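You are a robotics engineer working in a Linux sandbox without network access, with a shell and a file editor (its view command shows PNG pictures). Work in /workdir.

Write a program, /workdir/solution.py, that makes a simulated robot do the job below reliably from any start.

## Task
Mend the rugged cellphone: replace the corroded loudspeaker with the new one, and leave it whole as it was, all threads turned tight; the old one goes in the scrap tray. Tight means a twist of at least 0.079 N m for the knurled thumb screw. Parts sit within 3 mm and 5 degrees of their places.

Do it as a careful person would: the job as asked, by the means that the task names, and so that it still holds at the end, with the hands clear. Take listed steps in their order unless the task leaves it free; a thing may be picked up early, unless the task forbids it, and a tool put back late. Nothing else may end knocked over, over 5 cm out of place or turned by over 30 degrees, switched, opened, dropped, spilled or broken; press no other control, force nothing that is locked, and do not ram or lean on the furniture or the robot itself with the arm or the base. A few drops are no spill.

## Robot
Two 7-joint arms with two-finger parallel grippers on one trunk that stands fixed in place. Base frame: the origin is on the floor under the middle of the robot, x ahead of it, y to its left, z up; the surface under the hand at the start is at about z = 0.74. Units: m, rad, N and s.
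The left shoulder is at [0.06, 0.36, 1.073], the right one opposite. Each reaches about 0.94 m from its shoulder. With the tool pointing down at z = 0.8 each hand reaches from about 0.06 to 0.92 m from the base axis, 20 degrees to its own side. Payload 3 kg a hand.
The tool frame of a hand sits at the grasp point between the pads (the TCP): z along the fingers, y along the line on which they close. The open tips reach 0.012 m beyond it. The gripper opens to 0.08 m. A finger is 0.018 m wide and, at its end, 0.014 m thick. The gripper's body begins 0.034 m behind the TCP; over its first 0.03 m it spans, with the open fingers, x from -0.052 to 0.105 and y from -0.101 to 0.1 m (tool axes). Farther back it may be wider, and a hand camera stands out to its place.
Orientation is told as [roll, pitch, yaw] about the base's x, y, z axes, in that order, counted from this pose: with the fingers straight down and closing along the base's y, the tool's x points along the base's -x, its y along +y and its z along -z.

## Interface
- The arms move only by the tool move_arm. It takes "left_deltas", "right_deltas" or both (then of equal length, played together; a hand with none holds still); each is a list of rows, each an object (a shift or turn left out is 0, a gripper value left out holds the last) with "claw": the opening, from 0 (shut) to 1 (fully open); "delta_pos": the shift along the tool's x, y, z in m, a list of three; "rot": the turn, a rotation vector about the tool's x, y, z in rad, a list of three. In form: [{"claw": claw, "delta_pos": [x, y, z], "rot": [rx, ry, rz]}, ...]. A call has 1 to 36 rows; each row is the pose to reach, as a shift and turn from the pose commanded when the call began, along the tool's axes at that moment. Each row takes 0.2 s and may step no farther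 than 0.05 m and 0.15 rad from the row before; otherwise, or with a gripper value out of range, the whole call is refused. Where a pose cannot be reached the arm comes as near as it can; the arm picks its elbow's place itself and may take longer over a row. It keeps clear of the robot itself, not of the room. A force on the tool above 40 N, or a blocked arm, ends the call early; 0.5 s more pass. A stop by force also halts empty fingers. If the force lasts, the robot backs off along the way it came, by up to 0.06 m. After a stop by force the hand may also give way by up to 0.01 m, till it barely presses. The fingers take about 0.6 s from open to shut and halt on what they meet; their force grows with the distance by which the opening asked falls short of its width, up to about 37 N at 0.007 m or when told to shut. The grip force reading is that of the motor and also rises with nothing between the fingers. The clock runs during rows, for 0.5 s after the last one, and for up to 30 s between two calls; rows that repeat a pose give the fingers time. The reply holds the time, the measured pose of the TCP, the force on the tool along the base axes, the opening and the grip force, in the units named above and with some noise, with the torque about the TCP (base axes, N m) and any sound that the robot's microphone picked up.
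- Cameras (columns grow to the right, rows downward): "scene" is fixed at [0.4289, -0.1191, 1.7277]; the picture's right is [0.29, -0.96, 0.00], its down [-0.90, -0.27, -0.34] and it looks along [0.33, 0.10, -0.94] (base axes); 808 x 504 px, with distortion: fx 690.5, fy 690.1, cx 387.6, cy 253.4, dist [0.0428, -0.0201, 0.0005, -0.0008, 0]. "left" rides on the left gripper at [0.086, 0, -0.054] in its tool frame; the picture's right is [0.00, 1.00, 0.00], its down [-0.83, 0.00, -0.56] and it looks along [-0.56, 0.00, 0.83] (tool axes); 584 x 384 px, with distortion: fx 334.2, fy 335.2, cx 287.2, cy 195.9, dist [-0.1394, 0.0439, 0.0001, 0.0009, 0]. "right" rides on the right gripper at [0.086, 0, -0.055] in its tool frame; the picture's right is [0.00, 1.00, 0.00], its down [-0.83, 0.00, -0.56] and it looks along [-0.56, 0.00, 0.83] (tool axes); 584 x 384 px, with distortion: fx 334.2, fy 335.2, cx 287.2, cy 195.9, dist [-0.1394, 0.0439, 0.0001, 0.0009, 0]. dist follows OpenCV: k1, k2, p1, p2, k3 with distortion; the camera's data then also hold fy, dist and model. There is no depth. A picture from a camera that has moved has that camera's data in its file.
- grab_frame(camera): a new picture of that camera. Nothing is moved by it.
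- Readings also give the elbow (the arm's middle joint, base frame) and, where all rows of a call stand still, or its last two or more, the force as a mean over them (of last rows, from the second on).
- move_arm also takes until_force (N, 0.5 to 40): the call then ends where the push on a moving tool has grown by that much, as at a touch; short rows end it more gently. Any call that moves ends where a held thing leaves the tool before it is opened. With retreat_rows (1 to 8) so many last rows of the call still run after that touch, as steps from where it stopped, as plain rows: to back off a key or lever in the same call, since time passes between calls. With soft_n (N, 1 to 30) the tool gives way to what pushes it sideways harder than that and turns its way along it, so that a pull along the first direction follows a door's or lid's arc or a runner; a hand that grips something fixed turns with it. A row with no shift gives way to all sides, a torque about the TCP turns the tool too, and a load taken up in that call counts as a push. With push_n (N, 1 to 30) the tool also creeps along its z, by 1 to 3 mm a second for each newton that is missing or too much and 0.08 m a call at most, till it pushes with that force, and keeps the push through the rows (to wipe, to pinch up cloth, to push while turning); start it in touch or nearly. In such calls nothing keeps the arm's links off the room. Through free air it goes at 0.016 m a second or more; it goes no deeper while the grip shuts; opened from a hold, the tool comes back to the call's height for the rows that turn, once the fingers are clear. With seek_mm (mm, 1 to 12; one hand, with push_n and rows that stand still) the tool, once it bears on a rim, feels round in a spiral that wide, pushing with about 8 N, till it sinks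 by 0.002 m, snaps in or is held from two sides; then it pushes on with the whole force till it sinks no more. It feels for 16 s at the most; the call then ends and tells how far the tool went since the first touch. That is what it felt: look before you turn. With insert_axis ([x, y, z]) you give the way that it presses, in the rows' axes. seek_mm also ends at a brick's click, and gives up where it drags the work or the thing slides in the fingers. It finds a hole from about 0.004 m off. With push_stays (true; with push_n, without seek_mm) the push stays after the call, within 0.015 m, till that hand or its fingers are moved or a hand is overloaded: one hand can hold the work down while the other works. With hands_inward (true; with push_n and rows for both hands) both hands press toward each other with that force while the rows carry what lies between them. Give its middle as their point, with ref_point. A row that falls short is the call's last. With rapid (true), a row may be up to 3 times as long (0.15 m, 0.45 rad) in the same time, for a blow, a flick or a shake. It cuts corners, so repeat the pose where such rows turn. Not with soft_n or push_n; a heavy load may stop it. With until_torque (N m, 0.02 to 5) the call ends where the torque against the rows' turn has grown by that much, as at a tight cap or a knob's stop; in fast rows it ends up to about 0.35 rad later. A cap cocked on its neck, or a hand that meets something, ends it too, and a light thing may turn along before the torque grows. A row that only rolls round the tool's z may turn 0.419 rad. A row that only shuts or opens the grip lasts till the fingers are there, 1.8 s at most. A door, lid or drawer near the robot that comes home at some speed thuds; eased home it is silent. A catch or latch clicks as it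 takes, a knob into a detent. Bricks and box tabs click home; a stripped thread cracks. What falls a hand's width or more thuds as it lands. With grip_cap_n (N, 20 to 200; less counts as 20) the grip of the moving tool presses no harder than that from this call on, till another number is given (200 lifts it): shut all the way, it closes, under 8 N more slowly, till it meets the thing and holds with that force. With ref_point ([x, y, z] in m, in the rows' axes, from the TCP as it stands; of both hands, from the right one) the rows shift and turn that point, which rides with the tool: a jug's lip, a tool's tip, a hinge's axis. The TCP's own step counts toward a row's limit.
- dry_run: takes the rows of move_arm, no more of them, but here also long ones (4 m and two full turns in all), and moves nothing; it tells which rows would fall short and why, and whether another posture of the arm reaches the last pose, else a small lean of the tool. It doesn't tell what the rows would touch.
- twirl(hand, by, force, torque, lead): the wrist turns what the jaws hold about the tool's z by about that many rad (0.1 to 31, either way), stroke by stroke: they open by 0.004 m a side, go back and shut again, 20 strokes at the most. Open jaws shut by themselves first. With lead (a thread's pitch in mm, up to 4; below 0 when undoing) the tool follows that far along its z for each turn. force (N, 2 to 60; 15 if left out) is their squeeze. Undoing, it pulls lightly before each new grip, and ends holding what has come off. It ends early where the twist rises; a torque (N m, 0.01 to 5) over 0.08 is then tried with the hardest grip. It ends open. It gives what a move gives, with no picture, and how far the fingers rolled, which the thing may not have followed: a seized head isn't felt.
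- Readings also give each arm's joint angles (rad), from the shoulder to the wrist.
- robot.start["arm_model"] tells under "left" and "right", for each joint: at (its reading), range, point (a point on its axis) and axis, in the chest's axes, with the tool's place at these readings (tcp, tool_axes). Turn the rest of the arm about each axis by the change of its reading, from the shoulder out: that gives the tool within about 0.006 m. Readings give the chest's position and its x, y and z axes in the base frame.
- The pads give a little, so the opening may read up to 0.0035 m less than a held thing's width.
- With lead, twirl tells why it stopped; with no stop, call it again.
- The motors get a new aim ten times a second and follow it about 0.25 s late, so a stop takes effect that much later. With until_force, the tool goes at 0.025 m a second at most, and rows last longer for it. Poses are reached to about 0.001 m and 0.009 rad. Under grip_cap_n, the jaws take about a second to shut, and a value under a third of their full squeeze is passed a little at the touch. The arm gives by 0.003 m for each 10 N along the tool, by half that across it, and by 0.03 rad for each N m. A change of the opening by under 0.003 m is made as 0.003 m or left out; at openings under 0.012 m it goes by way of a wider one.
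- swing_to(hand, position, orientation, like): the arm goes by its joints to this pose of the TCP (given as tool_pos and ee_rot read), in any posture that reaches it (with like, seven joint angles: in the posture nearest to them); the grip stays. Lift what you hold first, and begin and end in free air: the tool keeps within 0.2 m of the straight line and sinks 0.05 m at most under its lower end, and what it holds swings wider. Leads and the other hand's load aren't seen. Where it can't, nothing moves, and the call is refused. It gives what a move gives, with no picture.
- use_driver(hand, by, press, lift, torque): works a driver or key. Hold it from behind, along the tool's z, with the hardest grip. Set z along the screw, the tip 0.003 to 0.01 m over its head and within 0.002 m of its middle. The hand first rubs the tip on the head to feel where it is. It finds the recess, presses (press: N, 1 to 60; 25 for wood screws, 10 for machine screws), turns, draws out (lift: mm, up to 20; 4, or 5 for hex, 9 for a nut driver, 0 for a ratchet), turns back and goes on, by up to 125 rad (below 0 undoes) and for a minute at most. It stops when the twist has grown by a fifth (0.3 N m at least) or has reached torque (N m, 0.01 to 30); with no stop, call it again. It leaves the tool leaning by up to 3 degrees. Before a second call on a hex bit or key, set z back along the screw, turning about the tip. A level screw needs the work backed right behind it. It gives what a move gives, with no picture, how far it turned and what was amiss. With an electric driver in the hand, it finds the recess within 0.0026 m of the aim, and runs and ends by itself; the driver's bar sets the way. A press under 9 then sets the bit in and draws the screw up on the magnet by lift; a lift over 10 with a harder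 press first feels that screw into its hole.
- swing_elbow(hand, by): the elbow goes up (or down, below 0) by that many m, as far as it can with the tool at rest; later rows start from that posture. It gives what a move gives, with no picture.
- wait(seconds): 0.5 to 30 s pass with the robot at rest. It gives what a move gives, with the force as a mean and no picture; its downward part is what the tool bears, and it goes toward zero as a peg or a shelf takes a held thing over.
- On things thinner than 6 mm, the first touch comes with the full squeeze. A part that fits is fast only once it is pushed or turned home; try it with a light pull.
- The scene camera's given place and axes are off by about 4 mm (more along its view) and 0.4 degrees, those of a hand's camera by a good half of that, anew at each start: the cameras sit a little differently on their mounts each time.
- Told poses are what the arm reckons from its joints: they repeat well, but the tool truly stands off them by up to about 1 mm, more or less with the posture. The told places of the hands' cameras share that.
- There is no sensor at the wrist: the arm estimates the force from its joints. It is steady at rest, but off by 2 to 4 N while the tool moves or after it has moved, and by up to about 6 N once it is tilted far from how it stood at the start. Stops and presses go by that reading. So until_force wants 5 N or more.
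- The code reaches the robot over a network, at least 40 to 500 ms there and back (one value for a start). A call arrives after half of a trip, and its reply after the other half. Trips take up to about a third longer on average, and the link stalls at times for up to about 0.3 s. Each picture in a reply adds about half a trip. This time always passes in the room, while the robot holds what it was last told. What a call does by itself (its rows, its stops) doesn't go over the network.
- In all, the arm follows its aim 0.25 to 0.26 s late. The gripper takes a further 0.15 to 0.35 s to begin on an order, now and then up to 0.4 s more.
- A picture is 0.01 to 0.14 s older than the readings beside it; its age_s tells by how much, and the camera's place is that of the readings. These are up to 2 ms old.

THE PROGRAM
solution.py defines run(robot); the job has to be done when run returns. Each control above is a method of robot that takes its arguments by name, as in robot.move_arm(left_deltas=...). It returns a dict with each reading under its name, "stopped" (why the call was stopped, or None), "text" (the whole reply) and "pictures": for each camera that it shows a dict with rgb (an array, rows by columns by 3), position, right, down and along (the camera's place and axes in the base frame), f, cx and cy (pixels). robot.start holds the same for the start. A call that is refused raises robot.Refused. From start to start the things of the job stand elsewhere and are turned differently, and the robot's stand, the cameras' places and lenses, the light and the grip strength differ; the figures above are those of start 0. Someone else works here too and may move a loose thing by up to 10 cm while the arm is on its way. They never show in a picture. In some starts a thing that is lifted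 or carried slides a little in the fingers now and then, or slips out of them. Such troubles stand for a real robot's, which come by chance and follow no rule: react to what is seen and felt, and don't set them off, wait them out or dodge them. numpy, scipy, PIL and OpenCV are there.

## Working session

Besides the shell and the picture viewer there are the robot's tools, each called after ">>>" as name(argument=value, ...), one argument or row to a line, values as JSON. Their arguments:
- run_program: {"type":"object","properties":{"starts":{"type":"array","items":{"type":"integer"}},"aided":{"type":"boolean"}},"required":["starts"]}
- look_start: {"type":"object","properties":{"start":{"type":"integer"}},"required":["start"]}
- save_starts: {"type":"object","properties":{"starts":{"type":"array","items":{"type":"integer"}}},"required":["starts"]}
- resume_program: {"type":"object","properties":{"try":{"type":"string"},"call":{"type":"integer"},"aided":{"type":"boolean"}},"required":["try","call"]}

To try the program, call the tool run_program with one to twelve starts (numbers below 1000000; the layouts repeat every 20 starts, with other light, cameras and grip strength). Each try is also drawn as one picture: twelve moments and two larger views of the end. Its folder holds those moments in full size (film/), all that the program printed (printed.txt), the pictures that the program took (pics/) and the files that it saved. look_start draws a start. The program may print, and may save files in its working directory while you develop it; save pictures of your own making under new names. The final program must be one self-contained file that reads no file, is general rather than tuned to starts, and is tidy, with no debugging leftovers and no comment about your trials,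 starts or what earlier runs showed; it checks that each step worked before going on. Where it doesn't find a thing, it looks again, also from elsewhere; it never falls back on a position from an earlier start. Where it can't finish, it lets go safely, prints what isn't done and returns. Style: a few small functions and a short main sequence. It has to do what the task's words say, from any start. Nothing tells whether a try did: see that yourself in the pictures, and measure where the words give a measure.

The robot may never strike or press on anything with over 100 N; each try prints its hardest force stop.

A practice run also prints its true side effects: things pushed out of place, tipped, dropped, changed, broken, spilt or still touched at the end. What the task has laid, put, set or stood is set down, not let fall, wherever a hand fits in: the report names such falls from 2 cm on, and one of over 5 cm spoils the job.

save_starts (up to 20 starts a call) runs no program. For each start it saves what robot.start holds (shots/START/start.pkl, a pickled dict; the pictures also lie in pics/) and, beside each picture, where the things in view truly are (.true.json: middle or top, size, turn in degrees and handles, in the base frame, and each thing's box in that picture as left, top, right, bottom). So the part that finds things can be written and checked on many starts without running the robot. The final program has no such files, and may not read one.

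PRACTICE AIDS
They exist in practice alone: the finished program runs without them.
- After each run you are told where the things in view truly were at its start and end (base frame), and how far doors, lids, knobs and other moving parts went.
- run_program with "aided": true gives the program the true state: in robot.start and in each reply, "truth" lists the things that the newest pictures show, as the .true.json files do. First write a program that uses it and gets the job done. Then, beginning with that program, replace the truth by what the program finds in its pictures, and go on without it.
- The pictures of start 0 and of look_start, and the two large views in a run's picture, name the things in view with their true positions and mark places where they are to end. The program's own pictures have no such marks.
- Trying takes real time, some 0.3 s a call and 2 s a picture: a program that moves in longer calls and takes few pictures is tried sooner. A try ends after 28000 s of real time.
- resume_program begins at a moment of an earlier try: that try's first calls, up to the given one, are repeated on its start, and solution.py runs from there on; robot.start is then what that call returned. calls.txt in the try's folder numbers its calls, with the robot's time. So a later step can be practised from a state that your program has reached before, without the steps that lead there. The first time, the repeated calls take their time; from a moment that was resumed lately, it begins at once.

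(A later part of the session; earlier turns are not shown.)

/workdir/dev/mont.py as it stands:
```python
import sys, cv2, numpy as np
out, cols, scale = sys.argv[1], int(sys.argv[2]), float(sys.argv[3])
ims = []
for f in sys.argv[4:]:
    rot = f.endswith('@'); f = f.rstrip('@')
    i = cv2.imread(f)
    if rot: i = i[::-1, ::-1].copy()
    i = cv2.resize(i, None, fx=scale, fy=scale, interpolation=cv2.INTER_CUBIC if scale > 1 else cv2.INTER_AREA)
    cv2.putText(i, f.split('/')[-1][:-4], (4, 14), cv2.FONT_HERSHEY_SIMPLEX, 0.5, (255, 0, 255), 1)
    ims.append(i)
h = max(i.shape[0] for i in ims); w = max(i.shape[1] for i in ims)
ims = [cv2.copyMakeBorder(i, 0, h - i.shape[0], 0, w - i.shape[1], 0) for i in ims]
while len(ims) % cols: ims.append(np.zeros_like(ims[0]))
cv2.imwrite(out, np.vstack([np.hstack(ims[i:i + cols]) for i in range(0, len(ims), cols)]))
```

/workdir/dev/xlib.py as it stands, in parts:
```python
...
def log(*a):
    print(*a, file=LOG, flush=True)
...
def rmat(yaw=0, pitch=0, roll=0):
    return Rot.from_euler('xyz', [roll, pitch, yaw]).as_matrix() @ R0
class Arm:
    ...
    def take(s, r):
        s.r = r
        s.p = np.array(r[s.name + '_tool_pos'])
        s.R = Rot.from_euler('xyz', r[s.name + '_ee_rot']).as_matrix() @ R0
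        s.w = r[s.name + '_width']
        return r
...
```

View /workdir/dev/a.png

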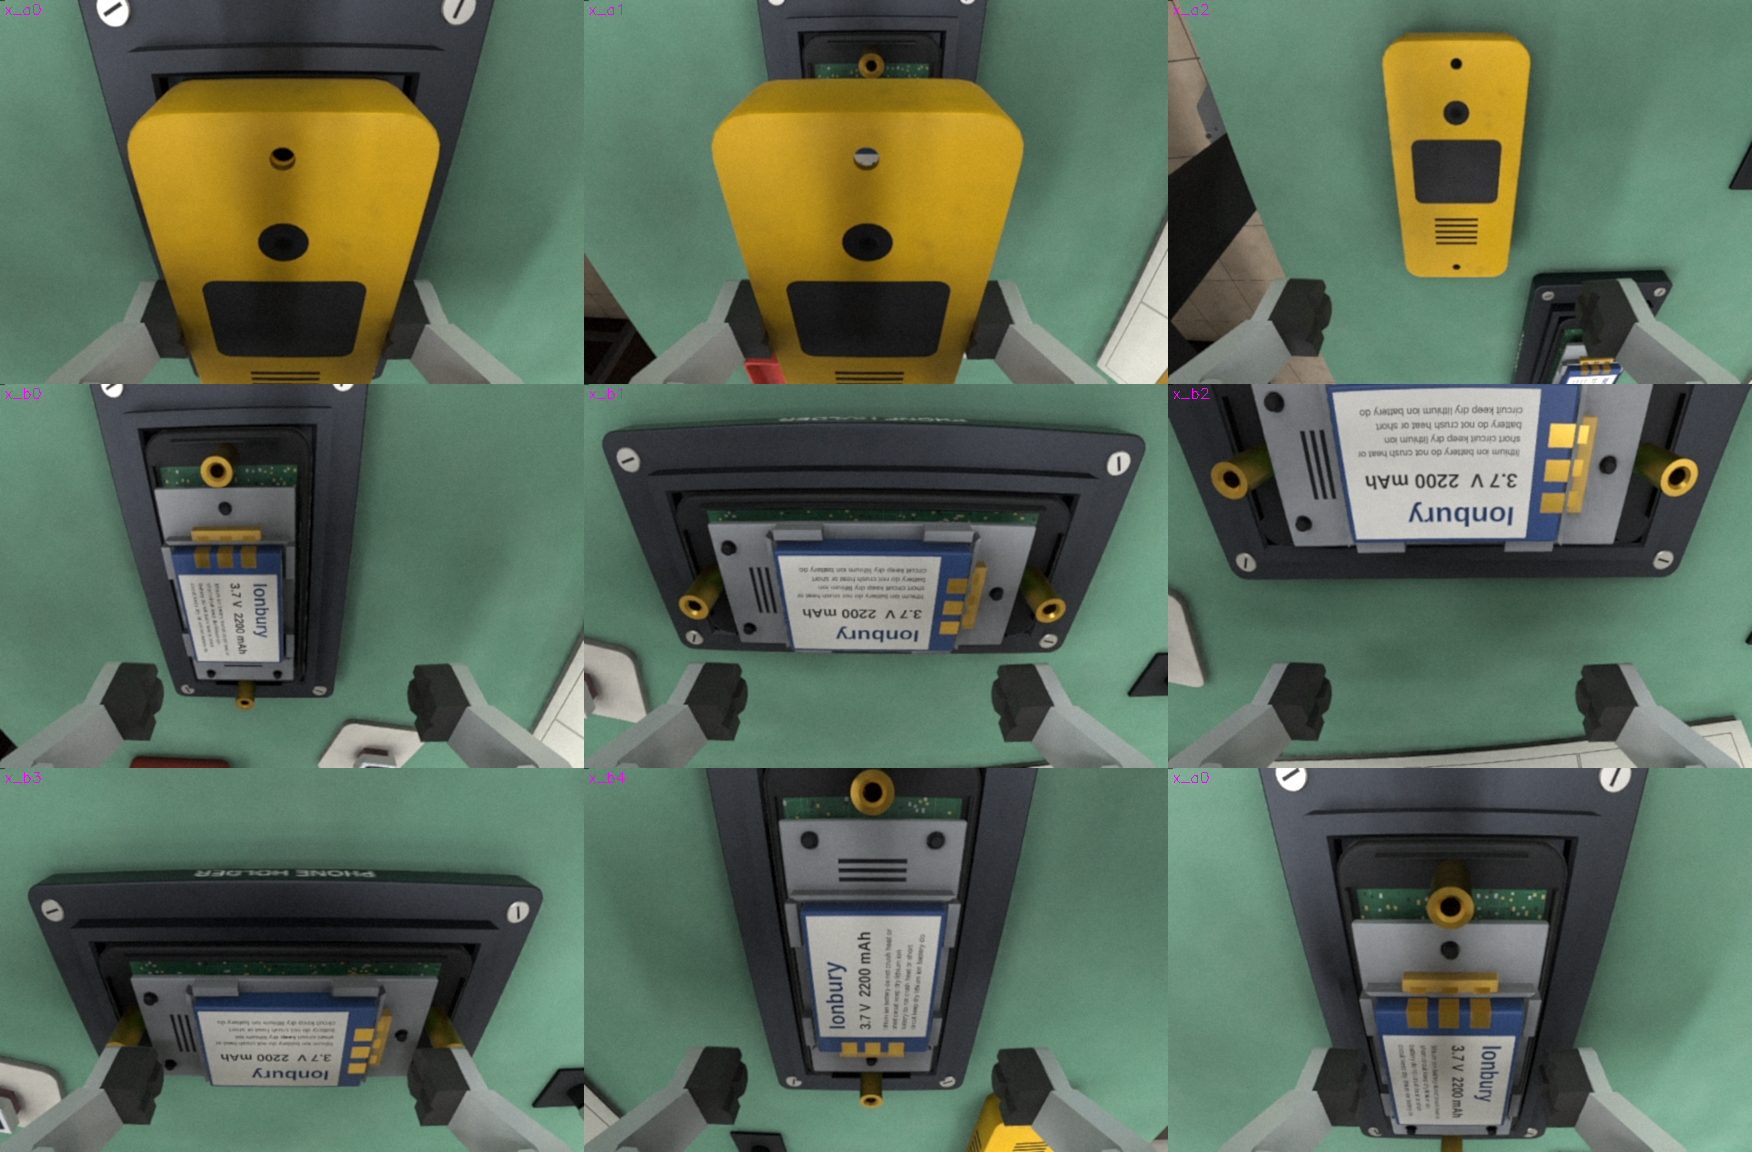

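View /workdir/dev/b.png

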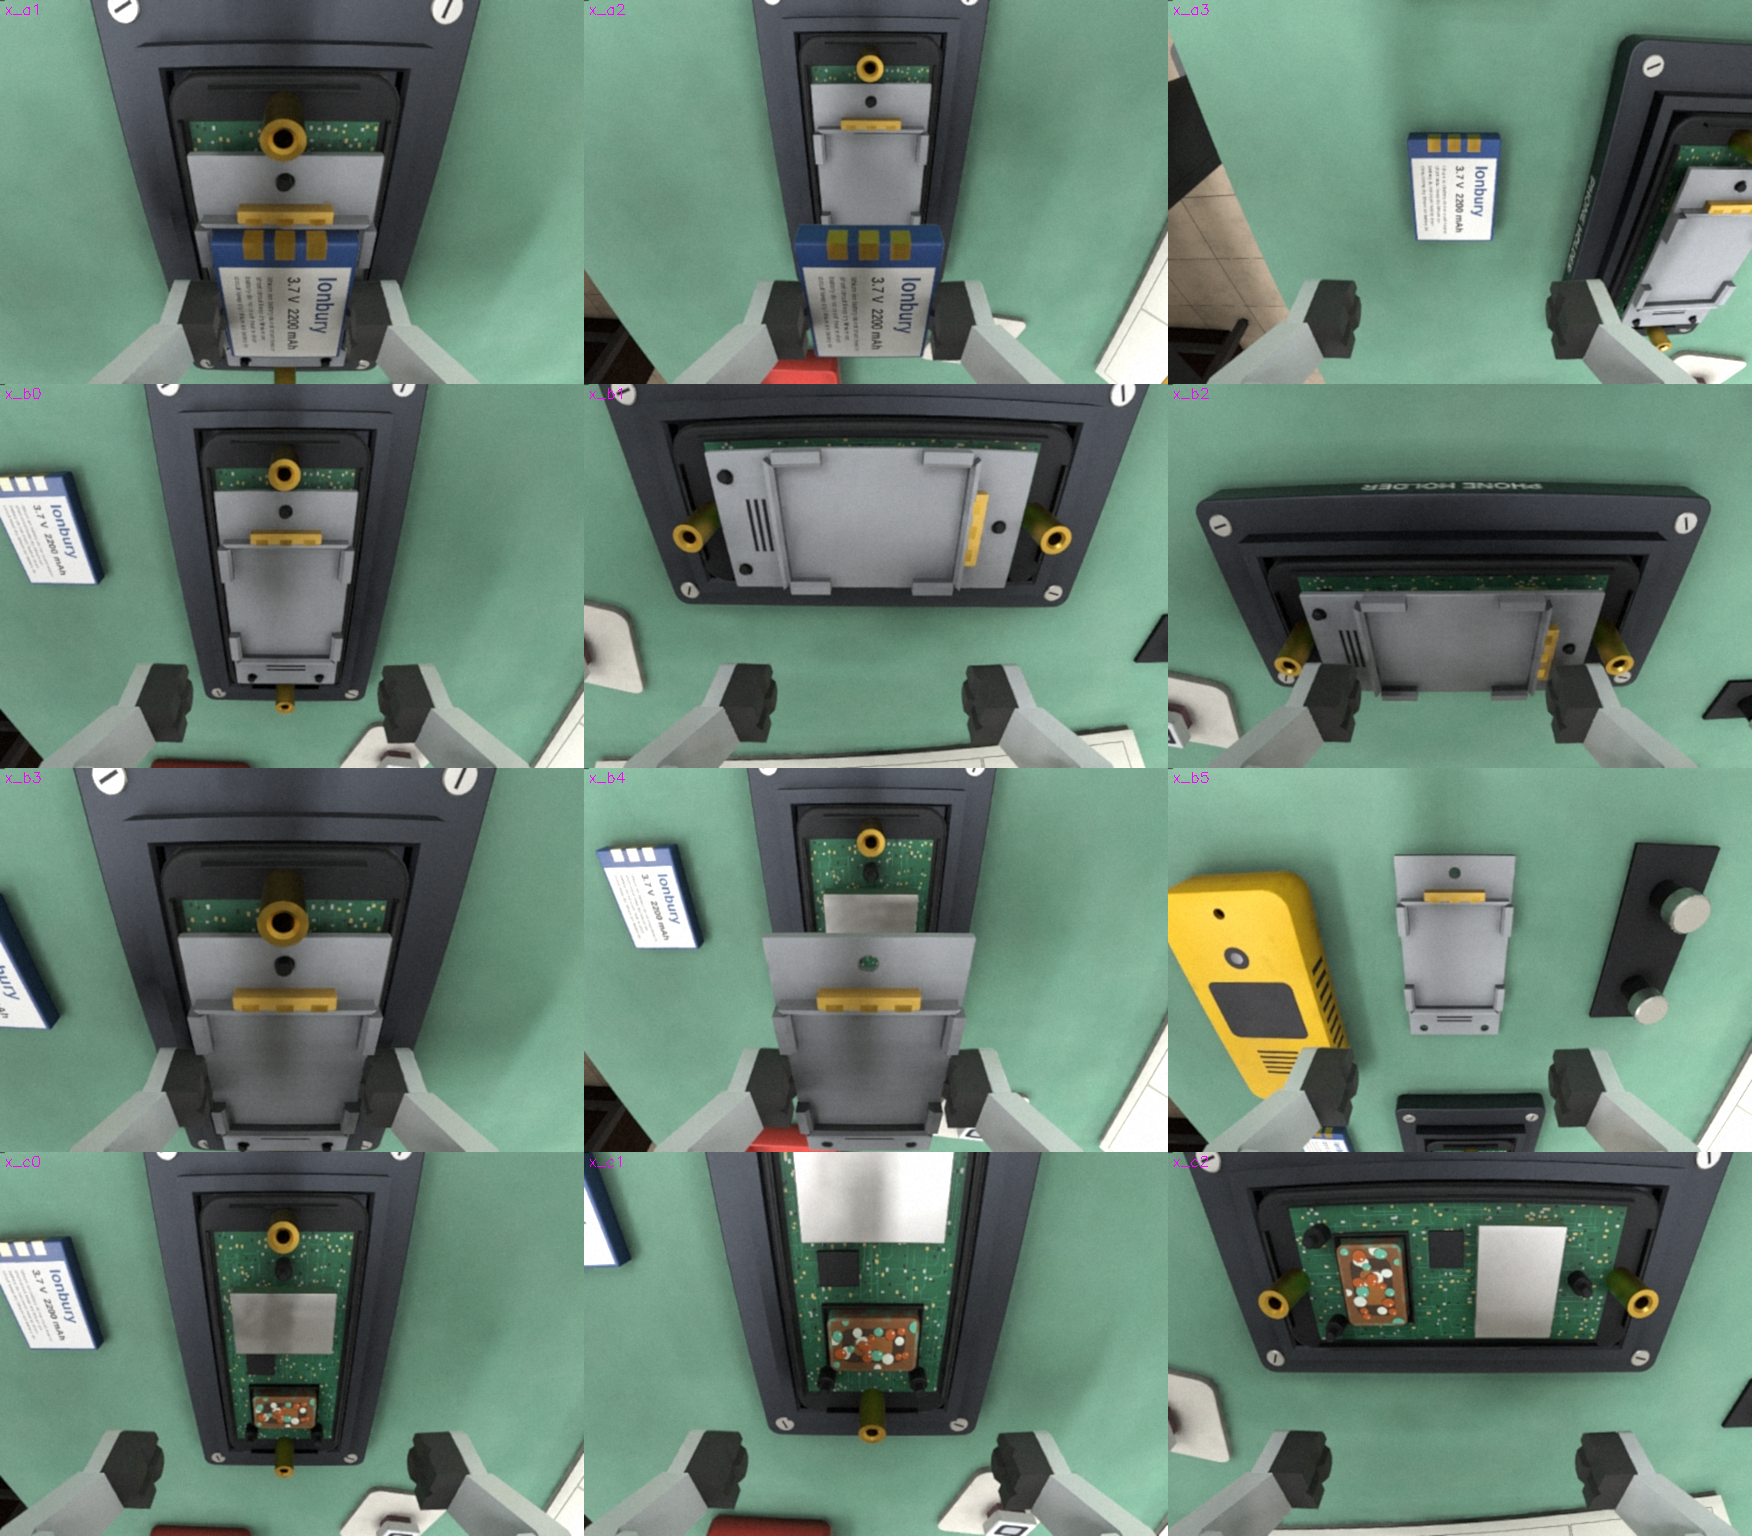

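```bash
cd /workdir; python3 dev/mont.py dev/a.png 3 1 runs/006_start4/x_{a0,a1,a2,a3,b1,c0,c1,c2,c3,c4,c5}.png runs/010_start0/x_st.png;  python3 dev/mont.py dev/b.png 3 1 runs/003_start4/x_{a0,a1,b0,b1,c0,c1}.png runs/007_start4/x_{a0,b0,b1}.png
```

```text
(no output)
```

View /workdir/dev/a.png

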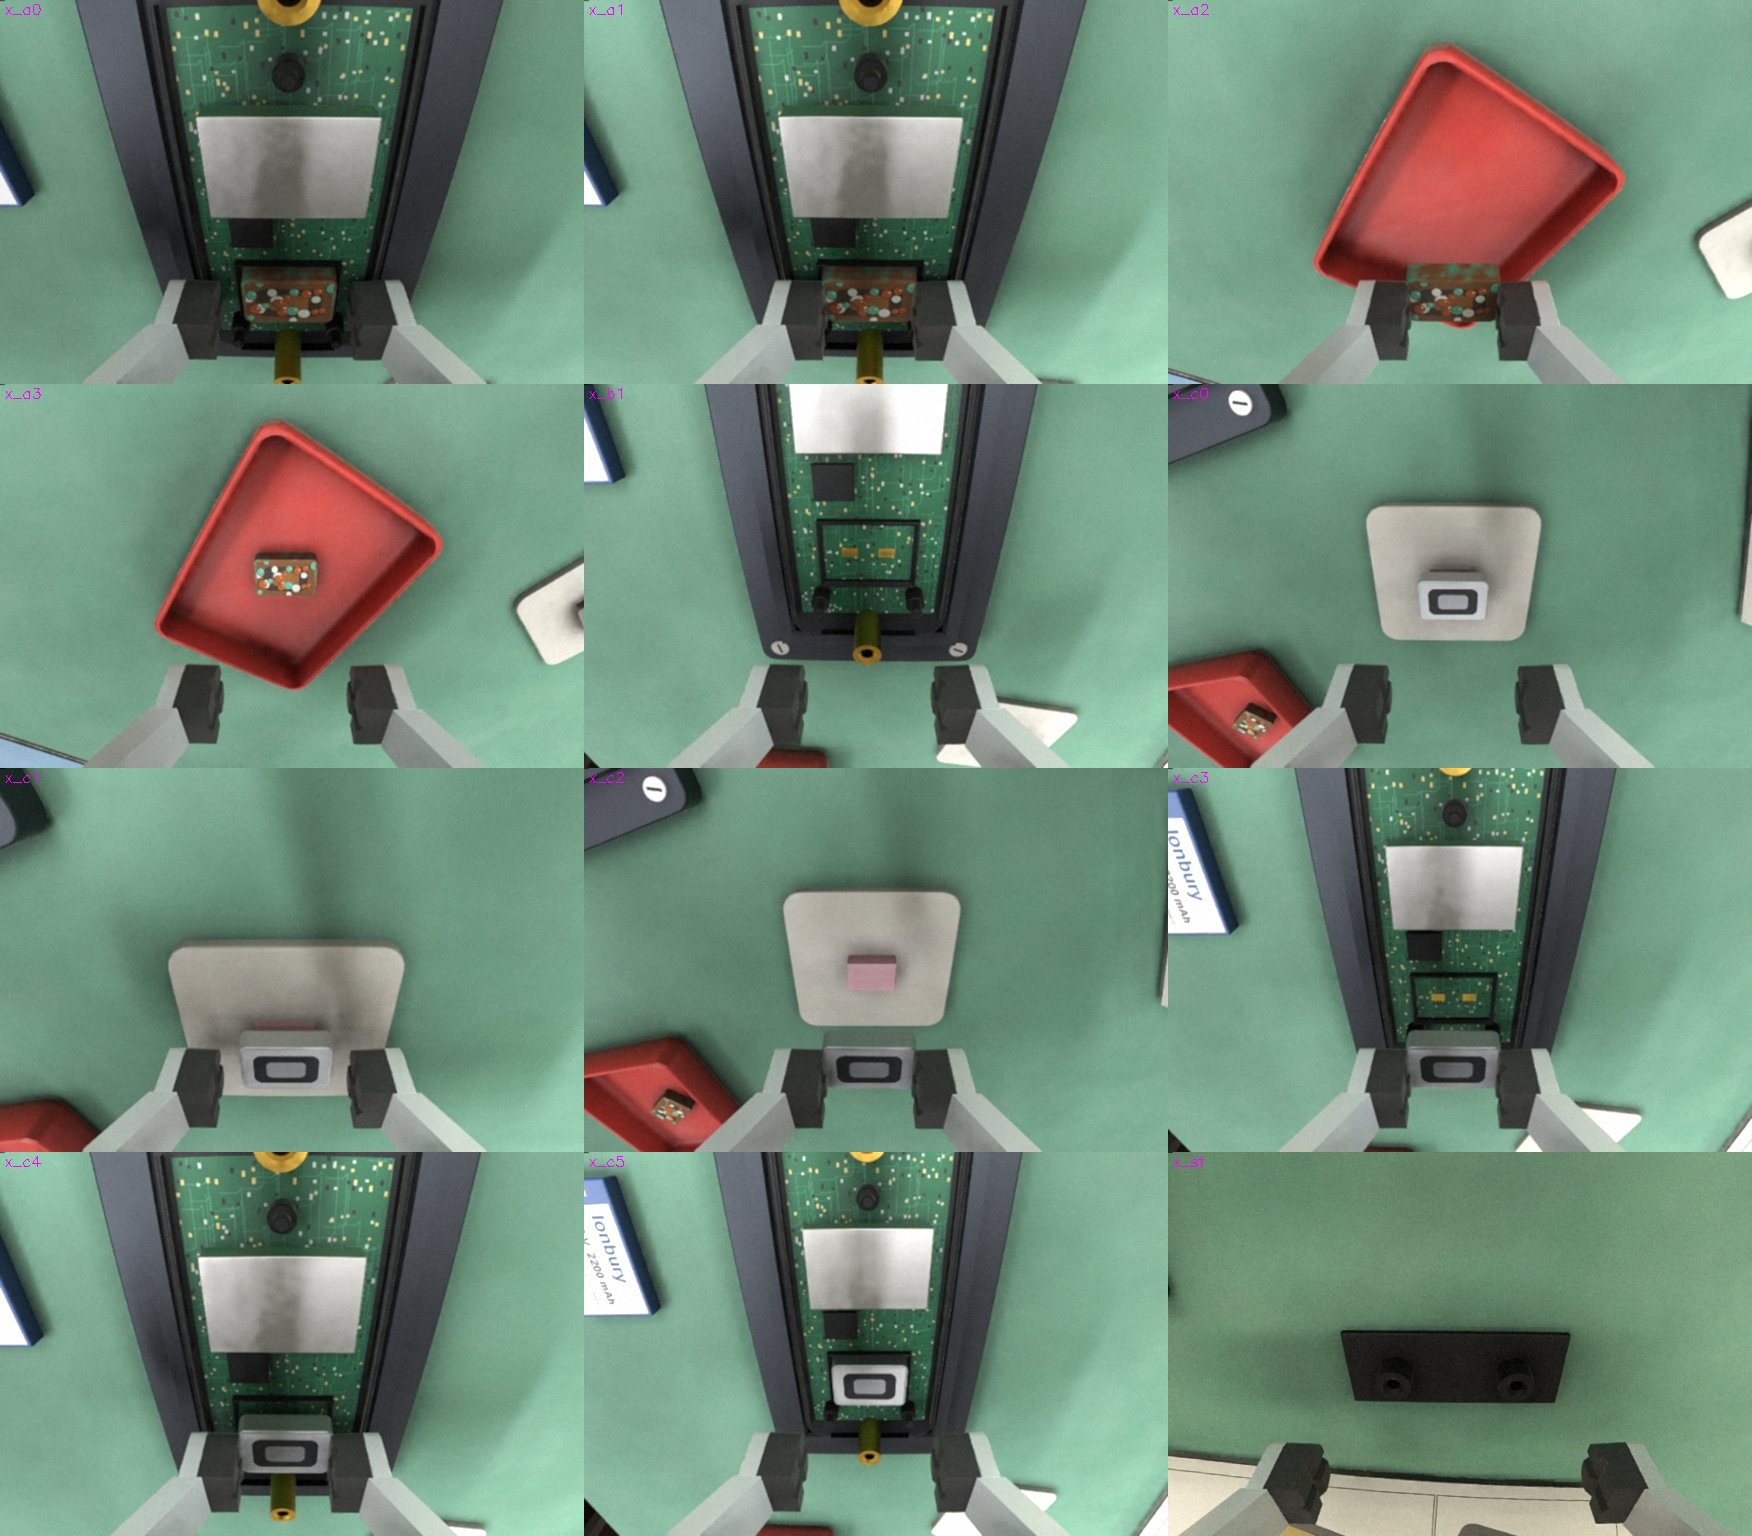

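View /workdir/dev/b.png

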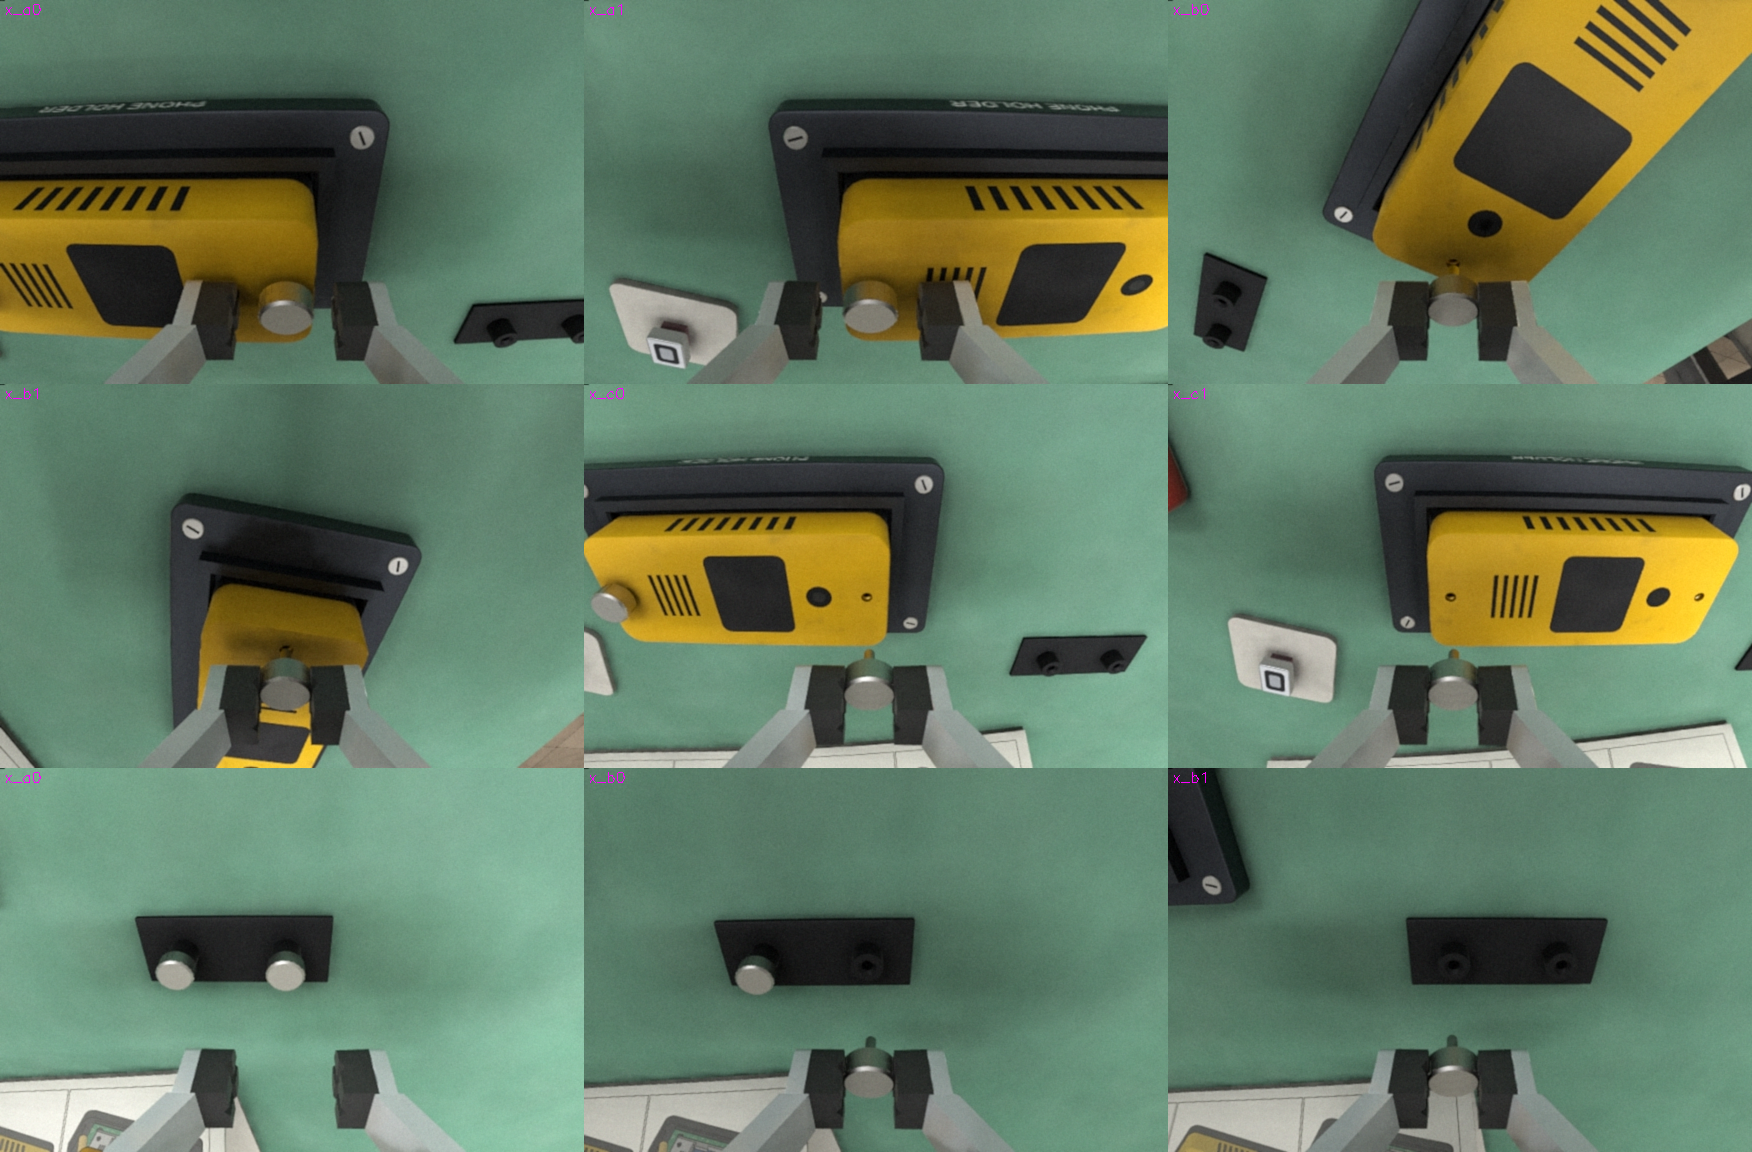

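```bash
cd /workdir; cat > dev/e10.py <<'E'
def run(robot):
    L = Arm(robot, 'left')
    cp, cR = L.p.copy(), L.R.copy()
    rng = np.random.default_rng(1)
    def mv(p, R, n=None, tag='', hold=0, ease=False, **kw):
        nonlocal cp, cR
        p = np.array(p, float)
        d = cR.T @ (p - cp); rv = Rot.from_matrix(cR.T @ R).as_rotvec()
        n = n or int(max(1, np.ceil(np.linalg.norm(d) / 0.04), np.ceil(np.linalg.norm(rv) / 0.14)))
        ks = np.arange(1, n + 1) / n
        if ease: ks = 1 - (1 - ks) ** 3
        rows = [dict(delta_pos=(d * k).tolist(), rot=(rv * k).tolist()) for k in ks]
        rows += [dict(rows[-1]) for _ in range(hold)]
        old = L.p
        L.take(robot.move_arm(left_deltas=rows, **kw)); cp, cR = p, R
        log(f'{tag:8s}', 'cmd', np.round(cR @ d * 1000, 1), 'err', np.round((L.p - p) * 1000, 1), 'rot', np.round(Rot.from_matrix(L.R @ R.T).as_rotvec() * 1000), L.r['left_joint angles'], L.r['left_force'])
    Y = rmat(-np.pi / 2)
    base = np.array([0.55, 0.3, 0.86])
    mv(base, Y, tag='first')
    for k in range(3): mv(cp, Y, tag='null')
    for k in range(3): mv(cp, Y, tag='hold', hold=5)
    for k in range(8): mv(cp + [0, 0.0003, 0], Y, tag='y+.3')
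    for k in range(8): mv(cp - [0, 0.0003, 0], Y, tag='y-.3')
    for k in range(8): mv(cp + [0.0003, 0, 0], Y, tag='x+.3')
    for k in range(8): mv(cp - [0.0003, 0, 0], Y, tag='x-.3')
    for k in range(8): mv(cp - [0, 0, 0.002], Y, tag='z-2')
    for rep in range(2):
        for k in range(5):
            mv(base + np.r_[rng.normal(0, 0.04, 2), 0], Y, tag='away')
            mv(base, Y, tag='over')
            mv(base - [0, 0, 0.03], Y, tag='down', n=(1, 8)[rep], ease=bool(rep))
            mv(base - [0, 0, 0.04], Y, tag='feel', n=5, until_force=8)
            mv(base - [0, 0, 0.04], Y, tag='hold', hold=4)
E
cat dev/xlib.py dev/e10.py > solution.py
```

```text
(no output)
```

>>> run_program(
  starts=[4],
  aided=true,
)

```text
start 4: the program ran to its end; ended at 121 s after 97 calls; force stops 0; side effects: none; picture: runs/012_start4/film.png
truly, at the start (base frame, m): new loudspeaker middle [0.694, -0.059, 0.755], turned -105.0 degrees; yellow rear shell middle [0.608, 0.11, 0.771], turned -90.0 degrees; knurled thumb screw middle [0.608, 0.165, 0.782], turned -90.0 degrees; knurled thumb screw middle [0.608, 0.055, 0.782], turned -90.0 degrees; scrap tray top [0.538, -0.13, 0.744], turned -90.0 degrees; rugged cellphone middle [0.608, 0.11, 0.766], turned -90.0 degrees; scrap tray middle [0.538, -0.13, 0.751], turned -90.0 degrees; screw stand middle [0.688, 0.31, 0.746], turned -90.0 degrees; spare part rest middle [0.694, -0.059, 0.746], turned -105.0 degrees; leaflet middle [0.897, 0.101, 0.873], turned -82.0 degrees
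truly, at the end (base frame, m): new loudspeaker middle [0.694, -0.059, 0.755], turned -105.0 degrees; yellow rear shell middle [0.608, 0.11, 0.771], turned -90.0 degrees; knurled thumb screw middle [0.608, 0.165, 0.782], turned -90.0 degrees; knurled thumb screw middle [0.608, 0.055, 0.782], turned -90.0 degrees; scrap tray top [0.538, -0.13, 0.744], turned -90.0 degrees; screw stand middle [0.688, 0.31, 0.746], turned -90.0 degrees; rugged cellphone middle [0.608, 0.11, 0.766], turned -90.0 degrees; scrap tray middle [0.538, -0.13, 0.751], turned -90.0 degrees; spare part rest middle [0.694, -0.059, 0.746], turned -105.0 degrees; leaflet middle [0.897, 0.101, 0.873], turned -82.0 degrees
```

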